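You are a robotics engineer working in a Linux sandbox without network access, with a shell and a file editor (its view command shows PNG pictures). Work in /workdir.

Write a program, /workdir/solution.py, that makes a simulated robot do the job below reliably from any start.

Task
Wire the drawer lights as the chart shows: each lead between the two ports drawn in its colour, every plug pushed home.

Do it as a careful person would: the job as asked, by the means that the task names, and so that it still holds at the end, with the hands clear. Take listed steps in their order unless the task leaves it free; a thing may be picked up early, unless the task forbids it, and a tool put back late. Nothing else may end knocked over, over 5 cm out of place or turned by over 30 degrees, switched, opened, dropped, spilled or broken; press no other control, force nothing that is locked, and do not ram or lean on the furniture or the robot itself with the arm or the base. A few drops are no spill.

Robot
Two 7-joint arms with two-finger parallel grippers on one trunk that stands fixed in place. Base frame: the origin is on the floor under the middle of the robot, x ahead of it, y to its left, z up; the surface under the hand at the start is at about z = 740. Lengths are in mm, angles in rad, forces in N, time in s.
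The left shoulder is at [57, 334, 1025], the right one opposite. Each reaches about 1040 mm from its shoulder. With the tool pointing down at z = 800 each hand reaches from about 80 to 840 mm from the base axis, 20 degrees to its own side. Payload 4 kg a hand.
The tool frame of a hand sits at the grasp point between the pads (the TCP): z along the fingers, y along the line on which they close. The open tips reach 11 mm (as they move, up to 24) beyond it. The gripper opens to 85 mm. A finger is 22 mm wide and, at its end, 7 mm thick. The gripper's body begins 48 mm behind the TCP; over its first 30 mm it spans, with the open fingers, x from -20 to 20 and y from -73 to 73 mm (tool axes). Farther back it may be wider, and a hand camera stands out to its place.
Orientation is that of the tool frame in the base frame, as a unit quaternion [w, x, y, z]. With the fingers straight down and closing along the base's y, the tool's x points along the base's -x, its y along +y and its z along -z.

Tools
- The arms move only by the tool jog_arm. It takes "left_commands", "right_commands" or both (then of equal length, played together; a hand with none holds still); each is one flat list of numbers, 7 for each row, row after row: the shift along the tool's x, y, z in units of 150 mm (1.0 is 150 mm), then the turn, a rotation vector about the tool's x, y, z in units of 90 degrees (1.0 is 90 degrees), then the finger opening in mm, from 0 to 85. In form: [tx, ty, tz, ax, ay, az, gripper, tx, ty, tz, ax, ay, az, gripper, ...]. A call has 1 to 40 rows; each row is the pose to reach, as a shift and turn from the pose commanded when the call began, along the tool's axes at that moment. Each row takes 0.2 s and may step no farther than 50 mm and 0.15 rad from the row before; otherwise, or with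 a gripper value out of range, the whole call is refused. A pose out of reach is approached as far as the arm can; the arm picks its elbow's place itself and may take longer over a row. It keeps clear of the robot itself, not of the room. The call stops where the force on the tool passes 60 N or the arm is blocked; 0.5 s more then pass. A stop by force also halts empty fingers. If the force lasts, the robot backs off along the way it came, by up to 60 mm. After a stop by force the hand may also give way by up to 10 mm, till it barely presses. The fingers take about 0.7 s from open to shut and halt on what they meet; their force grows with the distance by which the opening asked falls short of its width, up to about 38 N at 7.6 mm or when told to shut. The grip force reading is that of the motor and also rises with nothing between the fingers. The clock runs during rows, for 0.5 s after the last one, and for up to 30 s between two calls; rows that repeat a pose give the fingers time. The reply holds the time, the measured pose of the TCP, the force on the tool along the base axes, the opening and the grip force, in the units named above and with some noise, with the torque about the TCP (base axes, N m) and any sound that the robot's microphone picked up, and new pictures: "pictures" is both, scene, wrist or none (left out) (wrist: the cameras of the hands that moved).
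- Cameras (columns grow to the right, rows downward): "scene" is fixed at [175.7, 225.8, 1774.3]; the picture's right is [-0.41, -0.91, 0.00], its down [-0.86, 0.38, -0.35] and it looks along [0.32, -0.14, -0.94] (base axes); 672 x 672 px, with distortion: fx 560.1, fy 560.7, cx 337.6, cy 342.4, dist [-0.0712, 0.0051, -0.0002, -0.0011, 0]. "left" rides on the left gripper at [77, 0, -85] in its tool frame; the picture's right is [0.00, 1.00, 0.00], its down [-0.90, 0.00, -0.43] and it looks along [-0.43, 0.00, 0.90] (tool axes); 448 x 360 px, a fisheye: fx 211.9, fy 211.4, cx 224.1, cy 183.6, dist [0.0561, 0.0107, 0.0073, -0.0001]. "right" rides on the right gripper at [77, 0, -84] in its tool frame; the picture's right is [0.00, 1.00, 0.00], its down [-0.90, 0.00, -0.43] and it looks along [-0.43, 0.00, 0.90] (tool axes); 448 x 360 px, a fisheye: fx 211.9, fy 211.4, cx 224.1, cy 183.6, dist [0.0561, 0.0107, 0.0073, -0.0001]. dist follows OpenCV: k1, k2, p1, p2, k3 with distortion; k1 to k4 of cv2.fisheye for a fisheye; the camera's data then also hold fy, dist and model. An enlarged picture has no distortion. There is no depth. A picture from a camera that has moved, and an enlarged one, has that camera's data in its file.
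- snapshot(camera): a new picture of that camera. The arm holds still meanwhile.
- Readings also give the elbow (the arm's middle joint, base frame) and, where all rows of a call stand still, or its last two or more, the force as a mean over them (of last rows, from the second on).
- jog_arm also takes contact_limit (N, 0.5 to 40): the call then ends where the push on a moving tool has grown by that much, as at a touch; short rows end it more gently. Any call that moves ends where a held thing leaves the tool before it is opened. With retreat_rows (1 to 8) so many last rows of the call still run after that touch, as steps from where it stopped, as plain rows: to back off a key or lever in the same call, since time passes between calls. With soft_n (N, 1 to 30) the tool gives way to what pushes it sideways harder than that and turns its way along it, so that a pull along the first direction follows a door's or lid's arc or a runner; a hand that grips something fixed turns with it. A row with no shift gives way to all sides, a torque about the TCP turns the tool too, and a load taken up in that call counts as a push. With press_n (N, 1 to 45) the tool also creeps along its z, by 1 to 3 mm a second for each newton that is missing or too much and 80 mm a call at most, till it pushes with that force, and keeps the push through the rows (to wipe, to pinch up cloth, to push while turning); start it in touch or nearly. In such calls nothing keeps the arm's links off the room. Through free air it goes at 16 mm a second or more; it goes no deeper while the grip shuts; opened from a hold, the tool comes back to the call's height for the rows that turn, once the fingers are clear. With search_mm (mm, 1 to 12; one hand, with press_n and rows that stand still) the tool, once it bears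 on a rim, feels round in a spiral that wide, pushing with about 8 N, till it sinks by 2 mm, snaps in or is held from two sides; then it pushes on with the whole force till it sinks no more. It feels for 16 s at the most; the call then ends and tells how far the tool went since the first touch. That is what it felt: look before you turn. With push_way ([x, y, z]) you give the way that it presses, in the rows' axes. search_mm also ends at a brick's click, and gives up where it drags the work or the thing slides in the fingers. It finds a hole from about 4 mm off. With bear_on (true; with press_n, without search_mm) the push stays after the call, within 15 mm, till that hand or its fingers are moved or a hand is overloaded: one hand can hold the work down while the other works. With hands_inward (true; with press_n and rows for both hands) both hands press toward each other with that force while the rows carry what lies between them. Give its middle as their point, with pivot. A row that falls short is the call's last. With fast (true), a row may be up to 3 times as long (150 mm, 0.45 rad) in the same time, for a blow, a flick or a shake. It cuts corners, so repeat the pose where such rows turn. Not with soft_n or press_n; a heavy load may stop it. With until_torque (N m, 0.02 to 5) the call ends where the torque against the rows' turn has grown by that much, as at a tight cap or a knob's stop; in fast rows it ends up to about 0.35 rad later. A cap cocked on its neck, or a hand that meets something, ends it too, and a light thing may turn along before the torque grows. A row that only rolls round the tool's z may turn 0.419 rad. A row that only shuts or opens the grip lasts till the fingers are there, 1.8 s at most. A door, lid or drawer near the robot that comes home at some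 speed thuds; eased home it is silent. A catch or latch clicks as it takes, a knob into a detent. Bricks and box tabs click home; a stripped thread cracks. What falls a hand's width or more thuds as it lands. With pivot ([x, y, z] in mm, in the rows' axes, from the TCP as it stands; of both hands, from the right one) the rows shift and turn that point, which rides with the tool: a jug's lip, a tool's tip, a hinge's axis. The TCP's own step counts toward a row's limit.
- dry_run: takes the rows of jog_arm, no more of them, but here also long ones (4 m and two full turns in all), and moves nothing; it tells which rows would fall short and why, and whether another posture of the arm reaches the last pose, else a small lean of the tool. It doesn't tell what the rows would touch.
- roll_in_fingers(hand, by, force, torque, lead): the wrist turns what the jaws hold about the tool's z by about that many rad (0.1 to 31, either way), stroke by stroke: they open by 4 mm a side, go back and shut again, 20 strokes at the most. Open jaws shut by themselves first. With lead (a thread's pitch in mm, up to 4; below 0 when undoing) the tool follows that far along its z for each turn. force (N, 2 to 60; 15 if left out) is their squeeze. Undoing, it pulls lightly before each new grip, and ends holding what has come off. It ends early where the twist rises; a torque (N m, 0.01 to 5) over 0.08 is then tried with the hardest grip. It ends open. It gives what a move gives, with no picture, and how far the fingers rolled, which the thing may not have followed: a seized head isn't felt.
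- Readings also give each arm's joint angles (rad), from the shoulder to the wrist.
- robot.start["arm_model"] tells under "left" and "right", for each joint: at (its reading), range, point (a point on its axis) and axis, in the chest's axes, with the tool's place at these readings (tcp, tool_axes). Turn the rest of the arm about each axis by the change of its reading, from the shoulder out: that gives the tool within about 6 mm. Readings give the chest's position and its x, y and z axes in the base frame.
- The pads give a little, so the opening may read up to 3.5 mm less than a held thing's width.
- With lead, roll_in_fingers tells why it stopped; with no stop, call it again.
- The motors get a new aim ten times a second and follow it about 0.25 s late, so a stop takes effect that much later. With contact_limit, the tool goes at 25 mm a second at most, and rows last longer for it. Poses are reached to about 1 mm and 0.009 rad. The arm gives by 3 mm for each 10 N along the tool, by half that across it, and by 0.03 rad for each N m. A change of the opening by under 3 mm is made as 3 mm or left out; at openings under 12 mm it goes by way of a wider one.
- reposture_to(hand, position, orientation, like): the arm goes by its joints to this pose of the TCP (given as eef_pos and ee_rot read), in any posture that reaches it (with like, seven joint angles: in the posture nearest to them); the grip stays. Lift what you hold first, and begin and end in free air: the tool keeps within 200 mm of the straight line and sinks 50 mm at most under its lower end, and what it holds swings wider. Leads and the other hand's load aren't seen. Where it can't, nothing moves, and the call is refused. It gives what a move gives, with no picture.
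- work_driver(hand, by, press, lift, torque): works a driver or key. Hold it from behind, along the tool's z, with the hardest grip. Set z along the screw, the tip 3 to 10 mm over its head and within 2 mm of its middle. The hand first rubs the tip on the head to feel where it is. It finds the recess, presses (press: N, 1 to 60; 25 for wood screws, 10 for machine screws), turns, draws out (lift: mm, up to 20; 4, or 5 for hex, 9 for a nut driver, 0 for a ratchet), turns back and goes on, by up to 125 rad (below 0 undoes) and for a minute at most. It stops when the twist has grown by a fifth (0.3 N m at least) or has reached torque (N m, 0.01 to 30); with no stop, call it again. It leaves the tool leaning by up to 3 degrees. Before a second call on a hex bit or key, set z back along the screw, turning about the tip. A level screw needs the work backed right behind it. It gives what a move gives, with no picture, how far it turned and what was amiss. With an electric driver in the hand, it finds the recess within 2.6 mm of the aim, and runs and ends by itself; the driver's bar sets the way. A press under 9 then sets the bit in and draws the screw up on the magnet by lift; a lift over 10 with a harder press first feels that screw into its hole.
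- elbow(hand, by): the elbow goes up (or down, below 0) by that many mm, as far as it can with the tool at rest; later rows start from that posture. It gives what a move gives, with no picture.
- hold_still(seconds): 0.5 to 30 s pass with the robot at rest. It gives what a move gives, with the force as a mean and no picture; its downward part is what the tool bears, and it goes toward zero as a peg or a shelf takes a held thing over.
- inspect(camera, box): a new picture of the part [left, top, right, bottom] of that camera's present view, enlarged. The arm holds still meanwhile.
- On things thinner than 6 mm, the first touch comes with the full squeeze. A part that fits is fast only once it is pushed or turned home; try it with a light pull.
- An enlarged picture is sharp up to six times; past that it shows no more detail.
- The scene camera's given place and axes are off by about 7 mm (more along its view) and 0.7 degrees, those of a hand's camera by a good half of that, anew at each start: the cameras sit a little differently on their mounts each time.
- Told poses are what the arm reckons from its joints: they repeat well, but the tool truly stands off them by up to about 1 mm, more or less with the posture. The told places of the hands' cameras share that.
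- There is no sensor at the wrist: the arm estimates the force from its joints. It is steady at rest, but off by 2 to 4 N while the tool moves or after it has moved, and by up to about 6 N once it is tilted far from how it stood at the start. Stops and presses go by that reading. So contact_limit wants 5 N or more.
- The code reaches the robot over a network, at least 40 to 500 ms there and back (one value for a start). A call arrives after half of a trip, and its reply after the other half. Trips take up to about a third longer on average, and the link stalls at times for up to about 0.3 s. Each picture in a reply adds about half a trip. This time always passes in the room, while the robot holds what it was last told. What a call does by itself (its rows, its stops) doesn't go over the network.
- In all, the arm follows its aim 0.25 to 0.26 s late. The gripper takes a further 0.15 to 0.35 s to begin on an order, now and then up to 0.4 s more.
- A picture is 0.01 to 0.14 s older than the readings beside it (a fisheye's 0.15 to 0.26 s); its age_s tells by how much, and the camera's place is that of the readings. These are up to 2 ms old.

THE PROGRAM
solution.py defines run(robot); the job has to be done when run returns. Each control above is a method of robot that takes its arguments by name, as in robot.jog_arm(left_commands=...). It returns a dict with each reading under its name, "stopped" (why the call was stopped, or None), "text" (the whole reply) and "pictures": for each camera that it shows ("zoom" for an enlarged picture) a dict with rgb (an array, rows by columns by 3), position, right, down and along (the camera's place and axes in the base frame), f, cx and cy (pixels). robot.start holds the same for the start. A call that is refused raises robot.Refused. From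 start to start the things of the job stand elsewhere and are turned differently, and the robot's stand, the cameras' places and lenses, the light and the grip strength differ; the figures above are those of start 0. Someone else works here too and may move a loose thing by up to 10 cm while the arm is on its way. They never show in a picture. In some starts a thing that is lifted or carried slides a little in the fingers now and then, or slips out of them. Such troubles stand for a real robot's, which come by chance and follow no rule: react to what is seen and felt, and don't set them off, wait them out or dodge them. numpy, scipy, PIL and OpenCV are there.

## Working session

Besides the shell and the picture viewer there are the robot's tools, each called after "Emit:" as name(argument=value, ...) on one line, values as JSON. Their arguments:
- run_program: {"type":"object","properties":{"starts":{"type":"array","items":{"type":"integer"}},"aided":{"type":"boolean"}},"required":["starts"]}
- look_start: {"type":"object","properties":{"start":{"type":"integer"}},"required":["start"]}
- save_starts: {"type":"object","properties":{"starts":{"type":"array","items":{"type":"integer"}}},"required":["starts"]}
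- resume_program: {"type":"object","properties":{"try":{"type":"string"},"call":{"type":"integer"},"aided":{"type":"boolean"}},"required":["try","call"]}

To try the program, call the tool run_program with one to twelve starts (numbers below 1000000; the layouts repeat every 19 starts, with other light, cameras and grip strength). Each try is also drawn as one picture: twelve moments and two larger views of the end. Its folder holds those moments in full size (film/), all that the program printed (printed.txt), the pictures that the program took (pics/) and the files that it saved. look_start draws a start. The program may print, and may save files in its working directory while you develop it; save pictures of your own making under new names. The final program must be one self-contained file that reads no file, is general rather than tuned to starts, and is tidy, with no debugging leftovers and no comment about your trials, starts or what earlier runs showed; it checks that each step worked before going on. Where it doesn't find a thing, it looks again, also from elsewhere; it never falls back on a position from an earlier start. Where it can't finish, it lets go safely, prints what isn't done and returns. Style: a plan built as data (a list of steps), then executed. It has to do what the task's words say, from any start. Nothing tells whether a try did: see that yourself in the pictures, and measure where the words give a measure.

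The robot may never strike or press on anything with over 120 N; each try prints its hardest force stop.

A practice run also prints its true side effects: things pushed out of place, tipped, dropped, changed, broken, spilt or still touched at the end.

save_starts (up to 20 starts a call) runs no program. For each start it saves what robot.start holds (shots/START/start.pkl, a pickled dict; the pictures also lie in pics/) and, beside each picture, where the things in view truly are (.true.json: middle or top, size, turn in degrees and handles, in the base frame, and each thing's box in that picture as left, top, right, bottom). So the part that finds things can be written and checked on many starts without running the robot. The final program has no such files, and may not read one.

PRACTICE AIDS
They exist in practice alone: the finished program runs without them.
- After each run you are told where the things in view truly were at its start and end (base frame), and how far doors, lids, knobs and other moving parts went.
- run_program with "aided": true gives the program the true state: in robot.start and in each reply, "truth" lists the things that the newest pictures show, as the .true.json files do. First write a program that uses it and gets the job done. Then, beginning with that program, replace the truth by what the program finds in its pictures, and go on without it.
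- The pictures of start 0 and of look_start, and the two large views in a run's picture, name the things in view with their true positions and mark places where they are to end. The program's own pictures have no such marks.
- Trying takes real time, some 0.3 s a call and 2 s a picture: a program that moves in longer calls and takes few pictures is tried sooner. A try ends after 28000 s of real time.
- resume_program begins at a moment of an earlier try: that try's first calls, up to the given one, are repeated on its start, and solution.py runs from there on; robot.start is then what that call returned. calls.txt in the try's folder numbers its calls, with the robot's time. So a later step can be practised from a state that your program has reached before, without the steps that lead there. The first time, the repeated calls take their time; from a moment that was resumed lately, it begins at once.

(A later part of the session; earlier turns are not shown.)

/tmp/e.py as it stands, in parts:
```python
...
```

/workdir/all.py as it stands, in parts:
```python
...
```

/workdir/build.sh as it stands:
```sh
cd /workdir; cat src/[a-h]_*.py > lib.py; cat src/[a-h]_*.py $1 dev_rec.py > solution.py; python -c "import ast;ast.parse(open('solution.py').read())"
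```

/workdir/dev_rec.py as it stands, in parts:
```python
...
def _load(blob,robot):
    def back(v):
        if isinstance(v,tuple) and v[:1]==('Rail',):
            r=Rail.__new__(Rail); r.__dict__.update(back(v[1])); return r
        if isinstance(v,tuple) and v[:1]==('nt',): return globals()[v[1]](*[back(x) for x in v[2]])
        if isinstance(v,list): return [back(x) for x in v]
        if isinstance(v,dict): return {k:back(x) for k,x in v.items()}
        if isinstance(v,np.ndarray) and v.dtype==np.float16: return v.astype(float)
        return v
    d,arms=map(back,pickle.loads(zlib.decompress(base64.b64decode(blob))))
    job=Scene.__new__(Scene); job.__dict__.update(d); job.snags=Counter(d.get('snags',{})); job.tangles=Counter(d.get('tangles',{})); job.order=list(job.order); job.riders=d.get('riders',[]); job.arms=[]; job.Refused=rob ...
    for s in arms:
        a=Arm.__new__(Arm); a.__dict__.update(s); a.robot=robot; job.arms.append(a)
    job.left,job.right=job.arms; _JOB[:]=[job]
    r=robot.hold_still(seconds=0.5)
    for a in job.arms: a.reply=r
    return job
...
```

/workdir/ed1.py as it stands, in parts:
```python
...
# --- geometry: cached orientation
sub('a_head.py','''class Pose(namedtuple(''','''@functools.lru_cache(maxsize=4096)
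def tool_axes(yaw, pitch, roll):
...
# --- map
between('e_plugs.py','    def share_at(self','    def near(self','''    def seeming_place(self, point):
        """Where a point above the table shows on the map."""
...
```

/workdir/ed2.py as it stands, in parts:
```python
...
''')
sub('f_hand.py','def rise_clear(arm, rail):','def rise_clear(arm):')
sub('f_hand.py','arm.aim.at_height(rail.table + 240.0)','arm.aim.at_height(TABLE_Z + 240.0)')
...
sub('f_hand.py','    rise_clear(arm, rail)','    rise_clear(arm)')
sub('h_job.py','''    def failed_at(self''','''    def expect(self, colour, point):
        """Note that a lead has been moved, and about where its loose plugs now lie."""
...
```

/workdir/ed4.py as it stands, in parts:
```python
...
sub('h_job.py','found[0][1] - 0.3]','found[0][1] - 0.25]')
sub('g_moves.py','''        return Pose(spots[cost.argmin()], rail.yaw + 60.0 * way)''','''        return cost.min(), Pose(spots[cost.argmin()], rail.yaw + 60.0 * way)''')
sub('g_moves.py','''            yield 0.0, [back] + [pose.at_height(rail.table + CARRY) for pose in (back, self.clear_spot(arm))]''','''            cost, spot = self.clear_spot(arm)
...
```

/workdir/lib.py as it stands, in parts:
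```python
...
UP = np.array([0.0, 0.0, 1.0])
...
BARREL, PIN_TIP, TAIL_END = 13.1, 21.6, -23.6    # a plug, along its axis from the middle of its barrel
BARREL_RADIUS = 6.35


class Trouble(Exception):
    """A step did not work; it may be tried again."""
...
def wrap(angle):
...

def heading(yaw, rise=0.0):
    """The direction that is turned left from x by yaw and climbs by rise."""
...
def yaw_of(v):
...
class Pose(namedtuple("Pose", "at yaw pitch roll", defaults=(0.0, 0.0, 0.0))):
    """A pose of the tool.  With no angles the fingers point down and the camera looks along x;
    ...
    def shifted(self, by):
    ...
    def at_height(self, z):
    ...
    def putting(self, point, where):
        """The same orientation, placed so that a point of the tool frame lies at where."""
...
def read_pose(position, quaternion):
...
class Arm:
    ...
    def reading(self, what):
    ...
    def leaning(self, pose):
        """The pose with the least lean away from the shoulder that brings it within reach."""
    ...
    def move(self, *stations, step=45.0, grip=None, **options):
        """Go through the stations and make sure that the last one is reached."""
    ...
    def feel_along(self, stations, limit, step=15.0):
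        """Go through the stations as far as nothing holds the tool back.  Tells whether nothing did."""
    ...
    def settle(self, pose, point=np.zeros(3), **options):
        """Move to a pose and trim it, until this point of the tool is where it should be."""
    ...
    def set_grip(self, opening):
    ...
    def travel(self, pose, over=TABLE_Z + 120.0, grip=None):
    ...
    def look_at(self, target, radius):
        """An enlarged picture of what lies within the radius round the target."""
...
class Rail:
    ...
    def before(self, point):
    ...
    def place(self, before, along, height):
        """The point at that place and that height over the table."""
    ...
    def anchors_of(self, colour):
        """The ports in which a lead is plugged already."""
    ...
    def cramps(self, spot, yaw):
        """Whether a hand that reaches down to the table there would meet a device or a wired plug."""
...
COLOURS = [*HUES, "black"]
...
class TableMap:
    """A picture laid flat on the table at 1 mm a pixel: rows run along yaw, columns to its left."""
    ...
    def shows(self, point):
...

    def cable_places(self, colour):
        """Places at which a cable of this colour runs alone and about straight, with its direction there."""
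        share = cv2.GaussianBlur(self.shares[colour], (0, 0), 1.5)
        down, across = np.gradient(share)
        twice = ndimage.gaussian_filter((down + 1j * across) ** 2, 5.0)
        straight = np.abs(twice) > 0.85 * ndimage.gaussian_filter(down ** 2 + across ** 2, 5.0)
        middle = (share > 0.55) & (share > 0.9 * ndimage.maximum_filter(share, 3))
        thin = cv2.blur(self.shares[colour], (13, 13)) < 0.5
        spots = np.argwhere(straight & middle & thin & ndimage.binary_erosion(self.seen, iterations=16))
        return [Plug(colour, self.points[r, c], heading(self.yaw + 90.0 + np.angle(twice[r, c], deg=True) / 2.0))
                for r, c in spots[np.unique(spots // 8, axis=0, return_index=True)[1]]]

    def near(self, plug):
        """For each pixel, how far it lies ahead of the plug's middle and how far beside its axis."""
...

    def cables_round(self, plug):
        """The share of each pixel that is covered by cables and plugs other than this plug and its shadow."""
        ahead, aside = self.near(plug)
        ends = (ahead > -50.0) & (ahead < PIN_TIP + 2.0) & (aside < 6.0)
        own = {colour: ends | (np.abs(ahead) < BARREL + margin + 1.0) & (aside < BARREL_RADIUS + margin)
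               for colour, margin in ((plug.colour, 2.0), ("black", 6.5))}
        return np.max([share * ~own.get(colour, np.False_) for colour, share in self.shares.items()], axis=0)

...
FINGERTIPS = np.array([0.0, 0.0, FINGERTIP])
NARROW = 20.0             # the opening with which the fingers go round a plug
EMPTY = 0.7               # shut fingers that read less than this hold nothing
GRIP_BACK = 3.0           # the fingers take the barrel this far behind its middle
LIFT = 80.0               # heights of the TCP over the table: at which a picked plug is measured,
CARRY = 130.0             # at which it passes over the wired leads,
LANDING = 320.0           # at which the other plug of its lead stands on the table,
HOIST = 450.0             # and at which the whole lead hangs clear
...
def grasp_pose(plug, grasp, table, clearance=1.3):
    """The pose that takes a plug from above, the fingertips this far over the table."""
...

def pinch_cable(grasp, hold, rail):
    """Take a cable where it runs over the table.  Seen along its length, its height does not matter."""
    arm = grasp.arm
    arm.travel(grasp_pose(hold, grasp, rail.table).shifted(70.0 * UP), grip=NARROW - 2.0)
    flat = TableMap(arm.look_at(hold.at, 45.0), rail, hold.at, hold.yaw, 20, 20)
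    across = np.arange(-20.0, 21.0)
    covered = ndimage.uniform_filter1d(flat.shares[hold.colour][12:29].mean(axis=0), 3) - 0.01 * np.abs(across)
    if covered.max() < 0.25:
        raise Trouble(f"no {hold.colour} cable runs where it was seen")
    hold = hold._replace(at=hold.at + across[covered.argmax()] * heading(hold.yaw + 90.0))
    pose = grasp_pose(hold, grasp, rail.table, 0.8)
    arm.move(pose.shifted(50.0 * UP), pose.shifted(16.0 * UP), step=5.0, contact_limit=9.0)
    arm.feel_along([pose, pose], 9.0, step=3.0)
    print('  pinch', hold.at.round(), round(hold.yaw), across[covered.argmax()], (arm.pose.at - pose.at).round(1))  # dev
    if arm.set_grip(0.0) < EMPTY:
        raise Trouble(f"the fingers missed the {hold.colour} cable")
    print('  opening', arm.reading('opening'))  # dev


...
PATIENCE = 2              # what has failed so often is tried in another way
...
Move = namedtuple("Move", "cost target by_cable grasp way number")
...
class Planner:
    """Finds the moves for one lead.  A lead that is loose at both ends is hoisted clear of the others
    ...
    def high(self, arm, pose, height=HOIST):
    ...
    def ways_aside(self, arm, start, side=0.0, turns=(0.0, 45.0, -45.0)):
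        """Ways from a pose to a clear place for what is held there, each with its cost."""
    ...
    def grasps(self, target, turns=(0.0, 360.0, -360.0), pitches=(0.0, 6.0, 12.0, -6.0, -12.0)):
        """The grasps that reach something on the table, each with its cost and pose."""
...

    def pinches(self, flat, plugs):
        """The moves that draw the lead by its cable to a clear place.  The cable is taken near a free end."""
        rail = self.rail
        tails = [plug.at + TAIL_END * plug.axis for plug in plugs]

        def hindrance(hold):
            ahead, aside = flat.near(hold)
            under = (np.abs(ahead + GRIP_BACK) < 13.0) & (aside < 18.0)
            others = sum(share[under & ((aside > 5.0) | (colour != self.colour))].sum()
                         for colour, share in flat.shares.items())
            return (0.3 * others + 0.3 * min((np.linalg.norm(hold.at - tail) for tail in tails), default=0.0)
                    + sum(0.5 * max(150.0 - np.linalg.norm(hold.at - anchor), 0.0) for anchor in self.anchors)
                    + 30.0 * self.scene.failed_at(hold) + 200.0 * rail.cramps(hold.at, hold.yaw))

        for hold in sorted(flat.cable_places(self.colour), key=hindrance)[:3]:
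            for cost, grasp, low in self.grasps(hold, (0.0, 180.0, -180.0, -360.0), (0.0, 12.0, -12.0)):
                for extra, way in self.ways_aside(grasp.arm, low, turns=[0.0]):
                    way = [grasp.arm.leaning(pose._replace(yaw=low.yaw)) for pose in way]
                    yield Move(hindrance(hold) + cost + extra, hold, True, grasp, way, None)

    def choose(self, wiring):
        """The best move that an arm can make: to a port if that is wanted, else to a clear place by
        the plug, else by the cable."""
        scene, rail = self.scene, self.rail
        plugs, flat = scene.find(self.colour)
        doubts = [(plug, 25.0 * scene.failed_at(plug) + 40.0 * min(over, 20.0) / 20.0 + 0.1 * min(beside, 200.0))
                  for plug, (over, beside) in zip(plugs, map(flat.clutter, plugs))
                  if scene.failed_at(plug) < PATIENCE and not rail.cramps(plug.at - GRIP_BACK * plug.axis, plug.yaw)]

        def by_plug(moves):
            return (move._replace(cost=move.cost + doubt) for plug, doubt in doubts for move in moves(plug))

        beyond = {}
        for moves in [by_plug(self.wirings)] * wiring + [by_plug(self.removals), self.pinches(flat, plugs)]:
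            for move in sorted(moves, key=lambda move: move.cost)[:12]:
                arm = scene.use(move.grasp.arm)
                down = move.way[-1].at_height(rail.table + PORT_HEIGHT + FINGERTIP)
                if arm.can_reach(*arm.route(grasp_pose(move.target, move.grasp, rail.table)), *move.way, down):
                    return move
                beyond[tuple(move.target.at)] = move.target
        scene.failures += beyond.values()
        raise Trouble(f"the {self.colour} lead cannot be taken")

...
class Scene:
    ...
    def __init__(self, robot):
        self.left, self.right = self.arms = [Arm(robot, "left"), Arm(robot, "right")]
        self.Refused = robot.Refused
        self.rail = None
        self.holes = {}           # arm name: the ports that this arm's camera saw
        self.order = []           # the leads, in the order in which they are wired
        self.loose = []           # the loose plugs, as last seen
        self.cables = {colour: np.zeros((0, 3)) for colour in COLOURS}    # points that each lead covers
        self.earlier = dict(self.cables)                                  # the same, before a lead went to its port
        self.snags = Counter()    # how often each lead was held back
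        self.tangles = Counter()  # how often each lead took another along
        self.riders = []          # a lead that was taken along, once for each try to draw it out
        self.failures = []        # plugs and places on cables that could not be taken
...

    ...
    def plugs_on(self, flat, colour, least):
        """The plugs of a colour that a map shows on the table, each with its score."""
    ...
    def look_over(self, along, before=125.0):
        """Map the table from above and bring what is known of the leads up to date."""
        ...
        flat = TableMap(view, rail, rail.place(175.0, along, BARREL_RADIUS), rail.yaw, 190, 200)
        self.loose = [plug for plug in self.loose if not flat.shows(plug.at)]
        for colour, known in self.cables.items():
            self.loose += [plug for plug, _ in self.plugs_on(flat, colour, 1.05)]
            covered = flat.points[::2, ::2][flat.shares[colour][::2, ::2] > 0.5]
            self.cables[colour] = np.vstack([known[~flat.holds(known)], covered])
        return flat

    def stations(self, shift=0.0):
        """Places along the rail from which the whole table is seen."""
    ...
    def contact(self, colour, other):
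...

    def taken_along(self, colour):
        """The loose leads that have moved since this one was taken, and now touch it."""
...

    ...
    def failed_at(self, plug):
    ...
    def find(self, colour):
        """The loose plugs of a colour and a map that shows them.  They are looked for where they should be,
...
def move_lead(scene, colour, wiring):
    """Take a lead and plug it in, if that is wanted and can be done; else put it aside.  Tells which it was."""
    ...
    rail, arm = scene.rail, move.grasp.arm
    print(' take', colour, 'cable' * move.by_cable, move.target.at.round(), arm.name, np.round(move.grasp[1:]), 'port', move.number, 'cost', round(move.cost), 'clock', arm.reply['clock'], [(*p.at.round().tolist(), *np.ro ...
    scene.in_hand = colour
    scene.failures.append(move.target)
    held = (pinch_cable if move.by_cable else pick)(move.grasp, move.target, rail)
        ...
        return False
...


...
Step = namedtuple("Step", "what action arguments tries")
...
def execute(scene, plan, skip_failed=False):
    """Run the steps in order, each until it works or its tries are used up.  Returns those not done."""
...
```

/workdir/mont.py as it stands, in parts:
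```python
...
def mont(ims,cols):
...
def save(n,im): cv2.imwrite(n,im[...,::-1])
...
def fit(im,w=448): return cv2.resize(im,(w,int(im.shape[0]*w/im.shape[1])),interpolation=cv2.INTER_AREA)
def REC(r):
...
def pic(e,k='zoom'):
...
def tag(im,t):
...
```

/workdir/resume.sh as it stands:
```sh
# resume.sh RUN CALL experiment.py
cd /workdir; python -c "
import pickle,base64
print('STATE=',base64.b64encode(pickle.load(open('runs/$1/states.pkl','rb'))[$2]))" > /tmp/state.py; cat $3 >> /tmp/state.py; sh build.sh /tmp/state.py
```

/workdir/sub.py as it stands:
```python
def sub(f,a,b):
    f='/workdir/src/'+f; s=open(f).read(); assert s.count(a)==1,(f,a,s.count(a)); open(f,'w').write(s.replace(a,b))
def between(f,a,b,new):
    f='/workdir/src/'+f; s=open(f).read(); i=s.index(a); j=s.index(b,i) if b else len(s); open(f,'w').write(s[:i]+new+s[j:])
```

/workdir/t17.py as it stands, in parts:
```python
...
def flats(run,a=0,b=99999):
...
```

```bash
cd /workdir && cat > ed12.py <<'EOF'
from sub import *
sub('e_plugs.py','''    def cable_places(self, colour):''','''    def covered_by(self, colour):
        """Points, 2 mm apart, that a lead covers.  Specks are left out."""
        _, labels, stats, _ = cv2.connectedComponentsWithStats((self.shares[colour] > 0.5).astype(np.uint8))
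        solid = (labels > 0) & (stats[labels, cv2.CC_STAT_AREA] >= 50)
        return self.points[::2, ::2][solid[::2, ::2]]

    def cable_places(self, colour):''')
sub('e_plugs.py','''    def cables_round(self, plug):''','''    def underfoot(self, hold):
        """The area of cable that the fingers would stand on or catch as well, if they pinched a cable there."""
        ahead, aside = self.near(hold)
        under = (np.abs(ahead) < 12.0) & (aside < PINCH / 2.0 + 8.0)
        return sum(share[under & ((aside > PINCH / 2.0 - 1.0) | (colour != hold.colour))].sum()
                   for colour, share in self.shares.items())

    def cables_round(self, plug):''')
sub('a_head.py','''BARREL_RADIUS = 6.35
''','''BARREL_RADIUS = 6.35
LEG = 186.0                           # from either plug of a lead to the bend in its middle
PINCH = 14.0                          # the opening with which the fingers go round a cable
''')
between('f_hand.py','def pinch_cable','    if arm.set_grip(0.0) < EMPTY','''def pinch_cable(grasp, guess, rail):
    """Take a cable where the fingers find room.  Seen from straight above, its height does not matter."""
    arm = grasp.arm
    arm.travel(arm.leaning(Pose(None, grasp.yaw).putting(arm.camera_at, guess.at + 200.0 * UP)), grip=PINCH)
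    flat = TableMap(arm.look_at(guess.at, 55.0), rail, guess.at, guess.yaw, 45, 45)
    holds = [hold._replace(at=hold.at + aside * heading(hold.yaw + 90.0))
             for hold in flat.cable_places(guess.colour) for aside in range(-3, 4)
             if np.linalg.norm(hold.at - guess.at) < 20.0 and abs(hold.axis @ guess.axis) > 0.7]
    if not holds:
        raise Trouble(f"no {guess.colour} cable runs where it was seen")
    hold = min(holds, key=lambda hold: flat.underfoot(hold) + 0.5 * np.linalg.norm(hold.at - guess.at))
    pose = grasp_pose(hold._replace(at=hold.at + GRIP_BACK * hold.axis), grasp, rail.table, 0.8)
    arm.settle(pose.shifted(50.0 * UP), FINGERTIPS)
    arm.move(pose.shifted(16.0 * UP), step=5.0, contact_limit=9.0)
    arm.feel_along([pose, pose], 9.0, step=3.0)
    print('  pinch', hold.at.round(), round(hold.yaw), 'underfoot', round(flat.underfoot(hold)), (arm.pose.at - pose.at).round(1), arm.reading('contact_force'), arm.reading('opening'))  # dev
''')
sub('g_moves.py','''            ahead, aside = flat.near(hold)
            under = (np.abs(ahead + GRIP_BACK) < 13.0) & (aside < 18.0)
            others = sum(share[under & ((aside > 5.0) | (colour != self.colour))].sum()
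                         for colour, share in flat.shares.items())
            return (0.3 * others + 0.3 * min((np.linalg.norm(hold.at - tail) for tail in tails), default=0.0)
                    + sum(0.5 * max(150.0 - np.linalg.norm(hold.at - anchor), 0.0) for anchor in self.anchors)
                    + 30.0 * self.scene.failed_at(hold) + 200.0 * rail.cramps(hold.at, hold.yaw))
''','@@')
between('g_moves.py','    def pinches(self','    def choose','''    def holds(self, flat, remoteness):
        """The best grasps of the cable, each with its cost, its place on the cable and its pose."""
        def hindrance(hold):
            return (0.3 * flat.underfoot(hold) + remoteness(hold.at) + 30.0 * self.scene.failed_at(hold)
                    + 200.0 * self.rail.cramps(hold.at, hold.yaw))

        for hold in sorted(flat.cable_places(self.colour), key=hindrance)[:3]:
            for cost, grasp, low in self.grasps(hold, (0.0, 180.0, -180.0, -360.0), (0.0, 12.0, -12.0)):
                yield hindrance(hold) + cost, hold, grasp, low

    def pinches(self, flat, plugs):
        """The moves that draw the lead by its cable to a clear place.  The cable is taken near a free end."""
        tails = [plug.at + TAIL_END * plug.axis for plug in plugs]

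        def remoteness(point):
            return (0.3 * min((np.linalg.norm(point - tail) for tail in tails), default=0.0)
                    + sum(0.5 * max(150.0 - np.linalg.norm(point - anchor), 0.0) for anchor in self.anchors))

        for cost, hold, grasp, low in self.holds(flat, remoteness):
            for extra, way in self.ways_aside(grasp.arm, low, turns=[0.0]):
                way = [grasp.arm.leaning(pose._replace(yaw=low.yaw)) for pose in way]
                yield Move(cost + extra, hold, True, grasp, way, None)

    def partings(self, flat):
        """The moves that lift the lead by its bend, so that a lead that is hooked into it slides off its two
        straight legs.  It is then set down on its plugs in a clear place and laid over."""
        rail, bend = self.rail, self.scene.bend_of(self.colour)
        legs = np.mean([plug.at for plug in self.scene.loose if plug.colour == self.colour], axis=0) - bend
        berths = functools.cache(lambda arm: list(self.berths(arm, 1.0, (0.0, 45.0, -45.0))))
        for cost, hold, grasp, low in self.holds(flat, lambda point: 0.6 * np.linalg.norm(point - bend)):
            arm, upright = grasp.arm, low.shifted(0.5 * legs)
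            for extra, berth in berths(arm):
                foot = Pose(berth.at + 25.0 * heading(berth.yaw + 90.0), low.yaw + wrap(berth.yaw - yaw_of(legs)))
                over, end = (foot.shifted(-back * heading(berth.yaw)) for back in (0.3 * LEG, LEG))
                way = [low.at_height(rail.table + LIFT), self.high(arm, upright, STANDING), self.high(arm, upright),
                       self.high(arm, over), self.high(arm, over, STANDING), end.at_height(rail.table + LIFT)]
                yield Move(cost + extra + 0.1 * max(abs(foot.yaw) - 70.0, 0.0), hold, True, grasp, way, None)

''')
sub('f_hand.py','''LANDING = 320.0           # at which the other plug of its lead stands on the table,''','''STANDING = 230.0          # at which a lead that is held by its bend stands on the table,
LANDING = 320.0           # at which one that is held by a plug does,''')
sub('g_moves.py','''        the plug, else by the cable."""
        scene, rail = self.scene, self.rail
        plugs, flat = scene.find(self.colour)
''','''        the plug, else by the cable.  Before all these comes parting the lead from one that is hooked into it."""
        scene, rail = self.scene, self.rail
        plugs, flat = scene.find(self.colour)
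        pair = scene.hooked_pair(self.colour)
        print(' pair', pair)  # dev
        scene.partings.update(pair)
        partings = [move for colour in pair for move in Planner(scene, colour).partings(flat)]
''')
sub('g_moves.py','''        for moves in [by_plug(self.wirings)] * wiring + [by_plug(self.removals), self.pinches(flat, plugs)]:''','''        for moves in [partings, *[by_plug(self.wirings)] * wiring, by_plug(self.removals), self.pinches(flat, plugs)]:''')
sub('h_job.py','''            covered = flat.points[::2, ::2][flat.shares[colour][::2, ::2] > 0.5]
            self.cables[colour] = np.vstack([known[~flat.holds(known)], covered])''','''            self.cables[colour] = np.vstack([known[~flat.holds(known)], flat.covered_by(colour)])''')
sub('h_job.py','''        self.riders = []          # a lead''','''        self.partings = Counter()    # how often each lead was found hooked into another
        self.riders = []          # a lead''')
sub('h_job.py','''    def taken_along(self, colour):''','''    def bend_of(self, colour):
        """Where a loose lead turns back, farthest from its plugs; None if that is not known."""
        plugs, points = [plug.at for plug in self.loose if plug.colour == colour], self.cables[colour]
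        if self.rail.anchors_of(colour) or not plugs or not len(points):
            return None
        spans = np.linalg.norm(points[:, None] - plugs, axis=2)
        shadows = KDTree([plug.at for plug in self.loose]).query(points)[0] < 30.0
        depth = spans.min(axis=1) * (spans.max(axis=1) < LEG + 30.0) * ~shadows
        return points[depth >= depth.max() - 8.0].mean(axis=0)

    def hooked_pair(self, colour):
        """This lead and one whose bend lies in its own, unless parting them has been tried too often."""
        bends = {other: bend for other in self.order if (bend := self.bend_of(other)) is not None}
        if colour in bends and self.partings[colour] < 2 * PATIENCE:
            for other in bends.keys() - {colour}:
                print('  bends', colour, other, round(np.linalg.norm(bends[other] - bends[colour])), self.contact(colour, other)) if self.contact(colour, other) else 0  # dev
                if np.linalg.norm(bends[other] - bends[colour]) < 40.0 and self.contact(colour, other) > 25:
                    return [colour, other]
        return []

    def taken_along(self, colour):''')
sub('h_job.py','''    scene.in_hand = colour
    scene.failures.append''','''    scene.in_hand = move.target.colour
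    scene.failures.append''')
sub('h_job.py',"print(' take', colour,","print(' take', move.target.colour,")
EOF
python ed12.py && sed -i "s/job.order=list(job.order);/job.partings=Counter(d.get('partings',{})); job.order=list(job.order);/" dev_rec.py && sh build.sh && python lint.py lib.py | head -5; cat > t19.py <<'EOF'
from t17 import *
for run in sorted(glob.glob('runs/034_*')+glob.glob('runs/022_*'),key=lambda r:int(r.split('start')[1])%19):
    run=run[5:]; S0=None
    for n,(i,sc,flat) in zip(range(4),flats(run,60,140)):
        if S0 is None: S0=sc; S0.loose=[]; S0.cables={c:np.zeros((0,3)) for c in COLOURS}
        S0.loose=[p for p in S0.loose if not flat.shows(p.at)]
        for c,known in S0.cables.items():
            S0.loose+=[p for p,_ in S0.plugs_on(flat,c,1.05)]
            S0.cables[c]=np.vstack([known[~flat.holds(known)],flat.covered_by(c)])
    B={c:b for c in COLOURS if (b:=S0.bend_of(c)) is not None}
    print(int(run.split('start')[1])%19,run,[(a,b,int(np.linalg.norm(B[a]-B[b])),S0.contact(a,b),S0.contact(b,a),int(S0.rail.before(B[a]))) for a,b in itertools.combinations(B,2) if np.linalg.norm(B[a]-B[b])<60])
EOF
python t19.py
```

```text
undefined []
unused ['_', '__init__']
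long []
0 022_start19 []
1 022_start20 []
2 034_start116 []
2 022_start21 []
3 022_start22 [('red', 'blue', 32, 12, 26, 225)]
4 022_start23 []
5 034_start119 [('yellow', 'green', 31, 0, 0, 309), ('yellow', 'black', 59, 30, 24, 309), ('purple', 'black', 50, 0, 0, 221)]
5 022_start24 [('yellow', 'green', 27, 0, 0, 312), ('yellow', 'black', 59, 35, 27, 312), ('purple', 'black', 50, 0, 0, 221)]
7 034_start121 [('red', 'blue', 38, 91, 85, 291)]
8 022_start27 []
9 034_start123 [('orange', 'blue', 40, 46, 39, 329)]
10 034_start124 [('orange', 'blue', 56, 0, 0, 226)]
10 022_start29 [('orange', 'blue', 56, 0, 0, 226)]
11 034_start125 [('orange', 'purple', 7, 42, 38, 226), ('green', 'black', 31, 112, 92, 260)]
11 034_start144 [('orange', 'purple', 5, 42, 45, 227), ('green', 'black', 31, 105, 91, 259)]
11 022_start30 [('orange', 'purple', 5, 50, 46, 227), ('green', 'black', 30, 119, 100, 261)]
12 022_start31 [('yellow', 'purple', 33, 39, 18, 251)]
13 034_start127 []
13 022_start32 []
14 022_start33 [('orange', 'blue', 41, 28, 26, 245)]
15 034_start129 [('yellow', 'black', 43, 10, 8, 228)]
16 034_start130 [('orange', 'blue', 30, 53, 35, 241), ('orange', 'purple', 56, 49, 47, 241)]
17 034_start131 []
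18 034_start132 []
```

```bash
cd /workdir && cat > e16.py <<'EOF'
def experiment(scene):
    def part(scene):
        scene.find(C)
        if scene.hooked_pair(C):
            move_lead(scene,C,False)
            raise Trouble('again')
    execute(scene,[Step('part',part,(),5)])
EOF
cat > ex.sh <<'EOF'
# ex.sh RUN CALL COLOUR
cd /workdir; (cat e16.py; echo "C='$3'") > /tmp/e.py; sh resume.sh $1 $2 /tmp/e.py
EOF
sh ex.sh 034_start125 211 green
```

```text
(no output)
```

Emit:
resume_program(try="034_start125", call=211)

```text
start 125: the program ran to its end; ended at 475 s after 28 calls; force stops 0; side effects: none; picture: runs/041_start125/film.png
truly, at the start (base frame, mm): orange lead middle [550.0, 182.0, 744.0]; orange plug middle [653.0, 218.0, 746.0], turned -83.0 degrees; orange plug middle [660.0, 175.0, 746.0], turned -85.0 degrees; red lead middle [477.0, 434.0, 743.0]; red plug middle [582.0, 465.0, 746.0], turned -86.0 degrees; red plug middle [585.0, 419.0, 746.0], turned -86.0 degrees; yellow lead middle [522.0, 3.0, 743.0]; yellow plug middle [628.0, 31.0, 746.0], turned -87.0 degrees; yellow plug middle [630.0, -15.0, 746.0], turned -87.0 degrees; blue lead middle [483.0, 296.0, 743.0]; blue plug middle [591.0, 308.0, 746.0], turned -96.0 degrees; blue plug middle [586.0, 262.0, 746.0], turned -96.0 degrees; green lead middle [504.0, -256.0, 745.0]; green plug middle [616.0, -282.0, 746.0], turned -114.0 degrees; green plug middle [576.0, -337.0, 746.0], turned -122.0 degrees; purple lead middle [539.0, 136.0, 744.0]
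truly, at the end (base frame, mm): orange lead middle [588.0, 439.0, 756.0]; orange plug middle [692.0, 475.0, 774.0], turned -90.0 degrees; orange plug middle [692.0, 400.0, 774.0], turned -90.0 degrees; red lead middle [517.0, 539.0, 743.0]; red plug middle [615.0, 592.0, 747.0], turned -74.0 degrees; red plug middle [627.0, 537.0, 747.0], turned -77.0 degrees; yellow lead middle [522.0, 3.0, 743.0]; yellow plug middle [628.0, 31.0, 746.0], turned -87.0 degrees; yellow plug middle [630.0, -15.0, 746.0], turned -87.0 degrees; blue lead middle [483.0, 296.0, 743.0]; blue plug middle [591.0, 308.0, 746.0], turned -96.0 degrees; blue plug middle [586.0, 262.0, 747.0], turned -96.0 degrees; green lead middle [586.0, -154.0, 744.0]; green plug middle [598.0, -261.0, 748.0], turned 13.0 degrees; green plug middle [579.0, -255.0, 747.0], turned -13.0 degrees; purple lead middle [557.0, 198.0, 743.0]
```

```bash
cd /workdir && cut -c1-330 runs/041_start125/dev.txt; python all.py 041_start125 250 999; sh ex.sh 034_start125 241 black
```

```text
[1] STEP part
[5]  find green -309 [(576.0, -336.0, -30, 1.35, 0.0, 0.0), (616.0, -281.0, -20, 1.33, 0.0, 0.0)]
[5]   bends green black 31 85
[8]  find green -309 [(577.0, -337.0, -30, 1.35, 0.0, 0.0), (617.0, -282.0, -20, 1.32, 0.0, 0.0)]
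[8]   bends green black 33 92
[8]  pair ['green', 'black']
[9]  take green cable [ 443. -212.  746.] right [41.  0.  0.] port None cost 31 clock 397.3 [(518.0, -262.0, 970.0, 41.0, 0.0, -0.0), (518.0, -262.0, 1190.0, 41.0, 0.0, -0.0), (568.0, -397.0, 1190.0, 73.0, 1.0, -8.0), (568.0, -397.0, 970.0, 73.0, 0.0, -0.0), (438.0, -397.0, 820.0, 73.0, 0.0, 0.0)]
[15]   pinch [ 441. -214.  746.] 42 underfoot 67 [ 0.5 -0.1  2.3] [-1.6, -0.2, 9.5] 13.6
[16]   opening 3.1
[18]   carried True [ 438. -397.  818.] [-0.4, 0.5, -0.5] 2.8
[20]   laid down [ 438. -397.  768.] 73
[25] part: again
[28]  find green -257 [(597.0, -260.0, -80, 1.23, 0.0, 182.0), (579.0, -255.0, -100, 1.21, 0.0, 224.0), (587.0, -207.0, 90, 0.96, 0.0, 0.0)]
```

View /workdir/v/a.png

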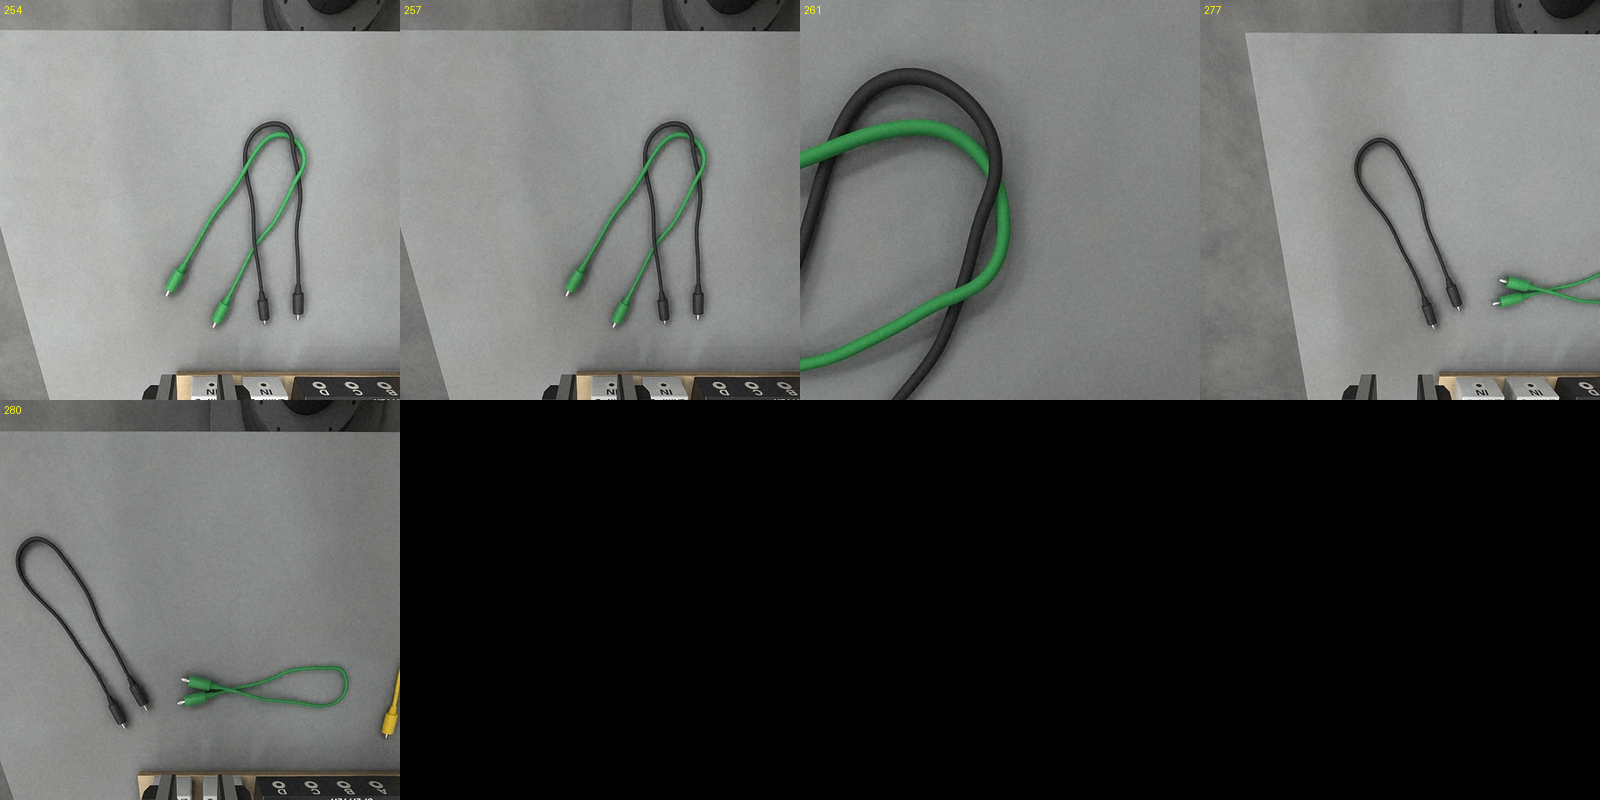

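Emit:
resume_program(try="034_start125", call=241)

```text
start 125: the program ran to its end; ended at 551 s after 29 calls; force stops 0; side effects: none; picture: runs/042_start125/film.png
truly, at the start (base frame, mm): orange lead middle [550.0, 182.0, 744.0]; orange plug middle [653.0, 218.0, 746.0], turned -83.0 degrees; orange plug middle [660.0, 175.0, 746.0], turned -85.0 degrees; red lead middle [477.0, 434.0, 743.0]; red plug middle [582.0, 465.0, 746.0], turned -86.0 degrees; red plug middle [585.0, 419.0, 746.0], turned -86.0 degrees; yellow lead middle [522.0, 3.0, 743.0]; yellow plug middle [628.0, 31.0, 746.0], turned -87.0 degrees; yellow plug middle [630.0, -15.0, 746.0], turned -87.0 degrees; blue lead middle [483.0, 296.0, 743.0]; blue plug middle [591.0, 308.0, 746.0], turned -96.0 degrees; blue plug middle [586.0, 262.0, 746.0], turned -96.0 degrees; green lead middle [504.0, -256.0, 745.0]; green plug middle [616.0, -282.0, 746.0], turned -114.0 degrees; green plug middle [576.0, -337.0, 746.0], turned -122.0 degrees; purple lead middle [539.0, 136.0, 744.0]
truly, at the end (base frame, mm): orange lead middle [588.0, 439.0, 756.0]; orange plug middle [692.0, 475.0, 774.0], turned -90.0 degrees; orange plug middle [692.0, 400.0, 774.0], turned -90.0 degrees; red lead middle [517.0, 539.0, 743.0]; red plug middle [615.0, 592.0, 747.0], turned -74.0 degrees; red plug middle [627.0, 537.0, 747.0], turned -77.0 degrees; yellow lead middle [522.0, 3.0, 743.0]; yellow plug middle [628.0, 31.0, 746.0], turned -87.0 degrees; yellow plug middle [630.0, -15.0, 746.0], turned -87.0 degrees; blue lead middle [483.0, 296.0, 743.0]; blue plug middle [591.0, 308.0, 746.0], turned -96.0 degrees; blue plug middle [586.0, 262.0, 747.0], turned -96.0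 degrees; green lead middle [519.0, -350.0, 745.0]; green plug middle [628.0, -352.0, 749.0], turned -110.0 degrees; green plug middle [605.0, -428.0, 747.0], turned -120.0 degrees; purple lead middle [557.0, 198.0, 743.0]
```

```bash
cd /workdir && cut -c1-200 runs/042_start125/dev.txt; sh ex.sh 034_start125 294 green
```

```text
[1] STEP part
[4]  find black -282 [(498.0, -258.0, 100, 1.31, 0.0, 0.0), (611.0, -306.0, 30, 1.29, 0.0, 0.0)]
[4]   bends black red 954 19
[4]   bends black green 38 77
[7]  find black -282 [(611.0, -306.0, 30, 1.33, 0.0, 0.0), (498.0, -258.0, 100, 1.31, 0.0, 0.0)]
[7]   bends black red 955 19
[7]   bends black green 39 74
[7]  pair ['black', 'green']
[8]  take black cable [ 486. -402.  746.] right [61.  0.  0.] port None cost 19 clock 474.0 [(517.0, -329.0, 970.0, 61.0, 0.0, -0.0), (517.0, -329.0, 1190.0, 61.0, 0.0, -0.0), (568.0, -197.0, 1190.0, 
[16]   pinch [ 488. -400.  746.] -120 underfoot 0 [ 0.3 -0.8  0.3] [-0.2, 1.0, 0.5] 13.6
[17]   opening 2.5
[19]   carried True [ 438. -196.  819.] [-0.6, 1.2, 0.7] 2.5
[21]   laid down [ 438. -196.  768.] -6
[26] part: again
[29]  find black -204 [(577.0, -178.0, 20, 1.33, 0.0, 0.0), (590.0, -224.0, -10, 1.33, 0.0, 0.0), (484.0, -210.0, 10, 1.13, 0.0, 0.0), (447.0, -212.0, 180, 0.94, 0.0, 39.0)]
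[29]   bends black green 238 15
```

Emit:
resume_program(try="034_start125", call=294)

```text
start 125: the program ran to its end; ended at 631 s after 4 calls; force stops 0; side effects: none; picture: runs/043_start125/film.png
truly, at the start (base frame, mm): orange lead middle [550.0, 182.0, 744.0]; orange plug middle [653.0, 218.0, 746.0], turned -83.0 degrees; orange plug middle [660.0, 175.0, 746.0], turned -85.0 degrees; red lead middle [477.0, 434.0, 743.0]; red plug middle [582.0, 465.0, 746.0], turned -86.0 degrees; red plug middle [585.0, 419.0, 746.0], turned -86.0 degrees; yellow lead middle [522.0, 3.0, 743.0]; yellow plug middle [628.0, 31.0, 746.0], turned -87.0 degrees; yellow plug middle [630.0, -15.0, 746.0], turned -87.0 degrees; blue lead middle [483.0, 296.0, 743.0]; blue plug middle [591.0, 308.0, 746.0], turned -96.0 degrees; blue plug middle [586.0, 262.0, 746.0], turned -96.0 degrees; green lead middle [504.0, -256.0, 745.0]; green plug middle [616.0, -282.0, 746.0], turned -114.0 degrees; green plug middle [576.0, -337.0, 746.0], turned -122.0 degrees; purple lead middle [539.0, 136.0, 744.0]
truly, at the end (base frame, mm): orange lead middle [588.0, 439.0, 756.0]; orange plug middle [692.0, 475.0, 774.0], turned -90.0 degrees; orange plug middle [692.0, 400.0, 774.0], turned -90.0 degrees; red lead middle [517.0, 539.0, 743.0]; red plug middle [615.0, 592.0, 747.0], turned -74.0 degrees; red plug middle [627.0, 537.0, 747.0], turned -77.0 degrees; yellow lead middle [520.0, 7.0, 743.0]; yellow plug middle [628.0, 31.0, 746.0], turned -87.0 degrees; yellow plug middle [626.0, -15.0, 746.0], turned -90.0 degrees; blue lead middle [483.0, 296.0, 743.0]; blue plug middle [591.0, 308.0, 746.0], turned -96.0 degrees; blue plug middle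 [586.0, 262.0, 747.0], turned -96.0 degrees; green lead middle [515.0, -77.0, 756.0]; green plug middle [534.0, -180.0, 747.0], turned -151.0 degrees; green plug middle [548.0, -173.0, 748.0], turned -155.0 degrees; purple lead middle [557.0, 198.0, 743.0]
```

```bash
cd /workdir && cut -c1-200 runs/043_start125/dev.txt; cat > rs.py <<'EOF'
# rs.py RUN ... -> montage of all recorded pictures of resumed runs, without repeats
import sys
from mont import *
ims=[]
for r in sys.argv[1:]:
    L=REC(r); cs=[i for i,e in enumerate(L) if e[0]=='inspect']
    wide=lambda i: abs(L[i][1]['box'][2]-L[i][1]['box'][0]-220)<1
    cs=[c for c,d in zip(cs,cs[1:]+[None]) if d is None or not (wide(c) and wide(d))]
    ims+=[tag(fit(pic(L[c])['rgb'],320)[:320],f'{r[:3]} {c}') for c in cs]
save('v/a.png',mont(ims[:25],5))
EOF
python rs.py 042_start125 043_start125
```

```text
[1] STEP part
[4]  find green -272 [(533.0, -178.0, -60, 1.21, 0.0, 283.0), (548.0, -173.0, -60, 1.21, 0.0, 283.0), (515.0, -105.0, 100, 0.92, 0.0, 0.0)]
[4]   bends green black 95 93
[4]   bends green yellow 145 21
```

View /workdir/v/a.png

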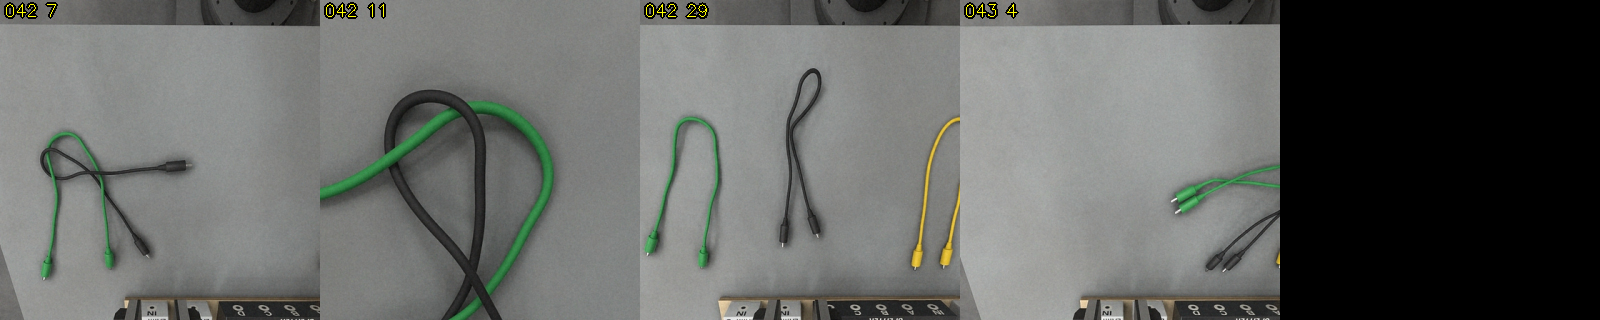

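```bash
cd /workdir && cat > ed13.py <<'EOF'
from sub import *
sub('h_job.py','''        self.loose = [plug for plug in self.loose if not flat.shows(plug.at)]
        for colour, known in self.cables.items():
            self.loose += [plug for plug, _ in self.plugs_on(flat, colour, 1.05)]
''','''        elsewhere, self.loose = [plug for plug in self.loose if not flat.shows(plug.at)], []
        for colour, known in self.cables.items():
            seen = [plug for plug, _ in self.plugs_on(flat, colour, 1.05)]
            self.loose += (seen + [plug for plug in elsewhere if plug.colour == colour])[:2]
''')
between('h_job.py','    def hooked_pair','    def taken_along','''    def hooked(self, colour, other, distance):
        """Whether two loose leads seem hooked: they touch much, and their bends lie within that distance."""
        bends = self.bend_of(colour), self.bend_of(other)
        if other == colour or any(bend is None for bend in bends):
            return False
        print('  bends', colour, other, round(np.linalg.norm(bends[0] - bends[1])), self.contact(colour, other)) if self.contact(colour, other) > 25 else 0  # dev
        least = 25 if self.tangles[colour] or self.tangles[other] else 65
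        return self.contact(colour, other) > least and np.linalg.norm(bends[0] - bends[1]) < distance

''')
sub('h_job.py','''        self.partings = Counter()    # how often each lead was found hooked into another
''','''        self.hooks = Counter()    # how often each lead was found hooked into another
''')
sub('g_moves.py','''        pair = scene.hooked_pair(self.colour)
        print(' pair', pair)  # dev
        scene.partings.update(pair)
        partings = [move for colour in pair for move in Planner(scene, colour).partings(flat)]
''','')
sub('g_moves.py','''        for moves in [partings, *[by_plug(self.wirings)] * wiring, by_plug(self.removals), self.pinches(flat, plugs)]:''','''        for moves in (self.partings(), by_plug(self.wirings) if wiring else [], by_plug(self.removals),
                      self.pinches(flat, plugs)):''')
sub('g_moves.py','''    def partings(self, flat):
        """The moves that lift the lead by its bend, so that a lead that is hooked into it slides off its two
        straight legs.  It is then set down on its plugs in a clear place and laid over."""''','''    def lifts(self, flat):
        """The moves that lift the lead by its bend, set it down on its plugs in a clear place and lay it over."""''')
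sub('g_moves.py','''    def choose(self''','''    def partings(self):
        """The moves that part the lead from one that is hooked into it.  If either is lifted by its bend,
        the other slides off its two straight legs."""
        scene, colour = self.scene, self.colour
        if scene.hooks[colour] >= 2 * PATIENCE or not any(scene.hooked(colour, other, LEG) for other in scene.order):
            return []
        flat = scene.look_over(self.rail.along(scene.bend_of(colour)))
        others = [other for other in scene.order if scene.hooked(colour, other, 50.0)]
        scene.hooks[colour] += len(others)
        return [move for other in others for lead in (colour, other) for move in Planner(scene, lead).lifts(flat)]

    def choose(self''')
EOF
python ed13.py && sed -i "s/job.partings=Counter(d.get('partings',{}));/job.hooks=Counter(d.get('hooks',{}));/" dev_rec.py && sh build.sh && python lint.py lib.py; cat > e16.py <<'EOF'
def experiment(scene):
    if WIRED is not None:
        scene.rail.wired=set(WIRED); scene.tangles['black']=1
        for a in scene.arms: a.aim=read_pose(a.reading('eef_pos'),a.reading('ee_rot')); a.grip=NARROW
        scene.loose=[]
        for along in scene.stations()[2:]: scene.look_over(along)
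    def part(scene):
        scene.find(C)
        n=scene.hooks[C]
        if Planner(scene,C).partings():
            scene.hooks[C]=n
            move_lead(scene,C,False)
            raise Trouble('again')
    execute(scene,[Step('part',part,(),5)])
EOF
cat > ex.sh <<'EOF'
# ex.sh RUN CALL COLOUR [WIRED]
cd /workdir; (cat e16.py; echo "C='$3'"; echo "WIRED=${4:-None}") > /tmp/e.py; sh resume.sh $1 $2 /tmp/e.py
EOF
sh ex.sh 034_start125 294 green
```

```text
undefined []
unused ['_', '__init__']
long []
```

Emit:
resume_program(try="034_start125", call=294)

```text
start 125: the program ran to its end; ended at 818 s after 68 calls; force stops 0; side effects: none; picture: runs/044_start125/film.png
truly, at the start (base frame, mm): orange lead middle [550.0, 182.0, 744.0]; orange plug middle [653.0, 218.0, 746.0], turned -83.0 degrees; orange plug middle [660.0, 175.0, 746.0], turned -85.0 degrees; red lead middle [477.0, 434.0, 743.0]; red plug middle [582.0, 465.0, 746.0], turned -86.0 degrees; red plug middle [585.0, 419.0, 746.0], turned -86.0 degrees; yellow lead middle [522.0, 3.0, 743.0]; yellow plug middle [628.0, 31.0, 746.0], turned -87.0 degrees; yellow plug middle [630.0, -15.0, 746.0], turned -87.0 degrees; blue lead middle [483.0, 296.0, 743.0]; blue plug middle [591.0, 308.0, 746.0], turned -96.0 degrees; blue plug middle [586.0, 262.0, 746.0], turned -96.0 degrees; green lead middle [504.0, -256.0, 745.0]; green plug middle [616.0, -282.0, 746.0], turned -114.0 degrees; green plug middle [576.0, -337.0, 746.0], turned -122.0 degrees; purple lead middle [539.0, 136.0, 744.0]
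truly, at the end (base frame, mm): orange lead middle [588.0, 439.0, 756.0]; orange plug middle [692.0, 475.0, 774.0], turned -90.0 degrees; orange plug middle [692.0, 400.0, 774.0], turned -90.0 degrees; red lead middle [517.0, 539.0, 743.0]; red plug middle [615.0, 592.0, 747.0], turned -74.0 degrees; red plug middle [627.0, 537.0, 747.0], turned -77.0 degrees; yellow lead middle [520.0, 7.0, 743.0]; yellow plug middle [628.0, 31.0, 746.0], turned -87.0 degrees; yellow plug middle [625.0, -15.0, 747.0], turned -90.0 degrees; blue lead middle [483.0, 296.0, 743.0]; blue plug middle [591.0, 308.0, 746.0], turned -96.0 degrees; blue plug middle [586.0, 262.0, 747.0], turned -96.0 degrees; green lead middle [624.0, -245.0, 752.0]; green plug middle [527.0, -238.0, 748.0], turned -70.0 degrees; green plug middle [517.0, -291.0, 747.0], turned -70.0 degrees; purple lead middle [557.0, 198.0, 743.0]
```

```bash
cd /workdir && cut -c1-200 runs/044_start125/dev.txt; python rs.py 044_start125; grep -n STEP runs/034_start121/dev.txt | sed -n 5,12p; grep ' take ' runs/034_start121/dev.txt | head -5 | cut -c1-100
```

```text
[1] STEP part
[4]  find green -272 [(533.0, -179.0, -60, 1.21, 0.0, 281.0), (547.0, -173.0, -60, 1.21, 0.0, 293.0), (515.0, -106.0, 100, 0.91, 0.0, 0.0)]
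[4]   bends green black 31 91
[8]   bends green black 46 43
[12]  find green -176 [(548.0, -174.0, -60, 1.21, 0.0, 288.0), (534.0, -179.0, -60, 1.21, 0.0, 287.0), (515.0, -107.0, 100, 0.91, 0.0, 0.0)]
[12]   bends green black 19 68
[16]   bends green black 46 53
[18]  take black cable [510. -51. 746.] right [-18.   0.   0.] port None cost 22 clock 649.1 [(580.0, -74.0, 970.0, -18.0, 0.0, 0.0), (580.0, -74.0, 1190.0, -18.0, 11.0, 11.0), (568.0, -277.0, 1190.0,
[24]   pinch [514. -46. 746.] -177 underfoot 57 [ 0.7 -0.2  2.9] [-1.7, 0.6, 5.0] 14.3
[25]   opening 2.8
[27]   carried True [ 436. -277.  817.] [-0.6, 0.4, 1.9] 2.8
[29]   laid down [ 437. -277.  768.] 0
[34] part: again
[37]  find green -318 [(579.0, -296.0, -30, 1.34, 0.0, 37.0), (569.0, -338.0, -20, 1.33, 0.0, 0.0)]
[37]   bends green black 9 76
[40]   bends green black 11 79
[43]  find green -317 [(579.0, -296.0, -30, 1.34, 0.0, 37.0), (569.0, -338.0, -20, 1.33, 0.0, 0.0)]
[43]   bends green black 10 88
[46]   bends green black 11 90
[47]  take black cable [ 435. -262.  746.] right [-7.  0.  0.] port None cost 15 clock 745.3 [(517.0, -258.0, 970.0, -7.0, 0.0, 0.0), (517.0, -258.0, 1190.0, -7.0, 0.0, 0.0), (547.0, -197.0, 1190.0, -
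[55]   pinch [ 433. -259.  746.] -7 underfoot 0 [ 0.3 -0.   0. ] [-1.8, 1.7, 1.7] 13.6
[56]   opening 2.5
[58]   carried True [ 416. -197.  821.] [-0.7, 0.7, -0.5] 2.5
[60]   laid down [ 417. -197.  768.] -10
[65] part: again
[68]  find green -264 [(517.0, -291.0, -160, 1.34, 0.0, 0.0), (528.0, -238.0, -150, 1.32, 0.0, 14.0)]
[68]   bends green black 313 31
14:[97] STEP finding the leads
16:[110] STEP making room for the orange lead
26:[143] STEP the first orange plug
41:[178] STEP the second orange plug
56:[209] STEP making room for the black lead
66:[242] STEP the first black plug
82:[278] STEP the second black plug
98:[308] STEP making room for the purple lead
[118]  take red  [392. 521. 746.] left [50.  0.  0.] port None cost 2 clock 161.4 [(390.0, 519.0, 11
[147]  take orange  [508. 260. 746.] left [ 0.  0. -0.] port 0 cost -2 clock 236.5 [(425.0, 260.0, 1
[182]  take orange  [326. 364. 746.] left [-100.    0.   -0.] port 1 cost -1 clock 316.4 [(503.0, 45
[217]  take green  [ 496. -200.  746.] right [20.  0.  0.] port None cost 6 clock 373.1 [(425.0, -20
[246]  take black  [ 489. -123.  746.] right [30.  0.  0.] port 13 cost -1 clock 449.5 [(425.0, -124
```

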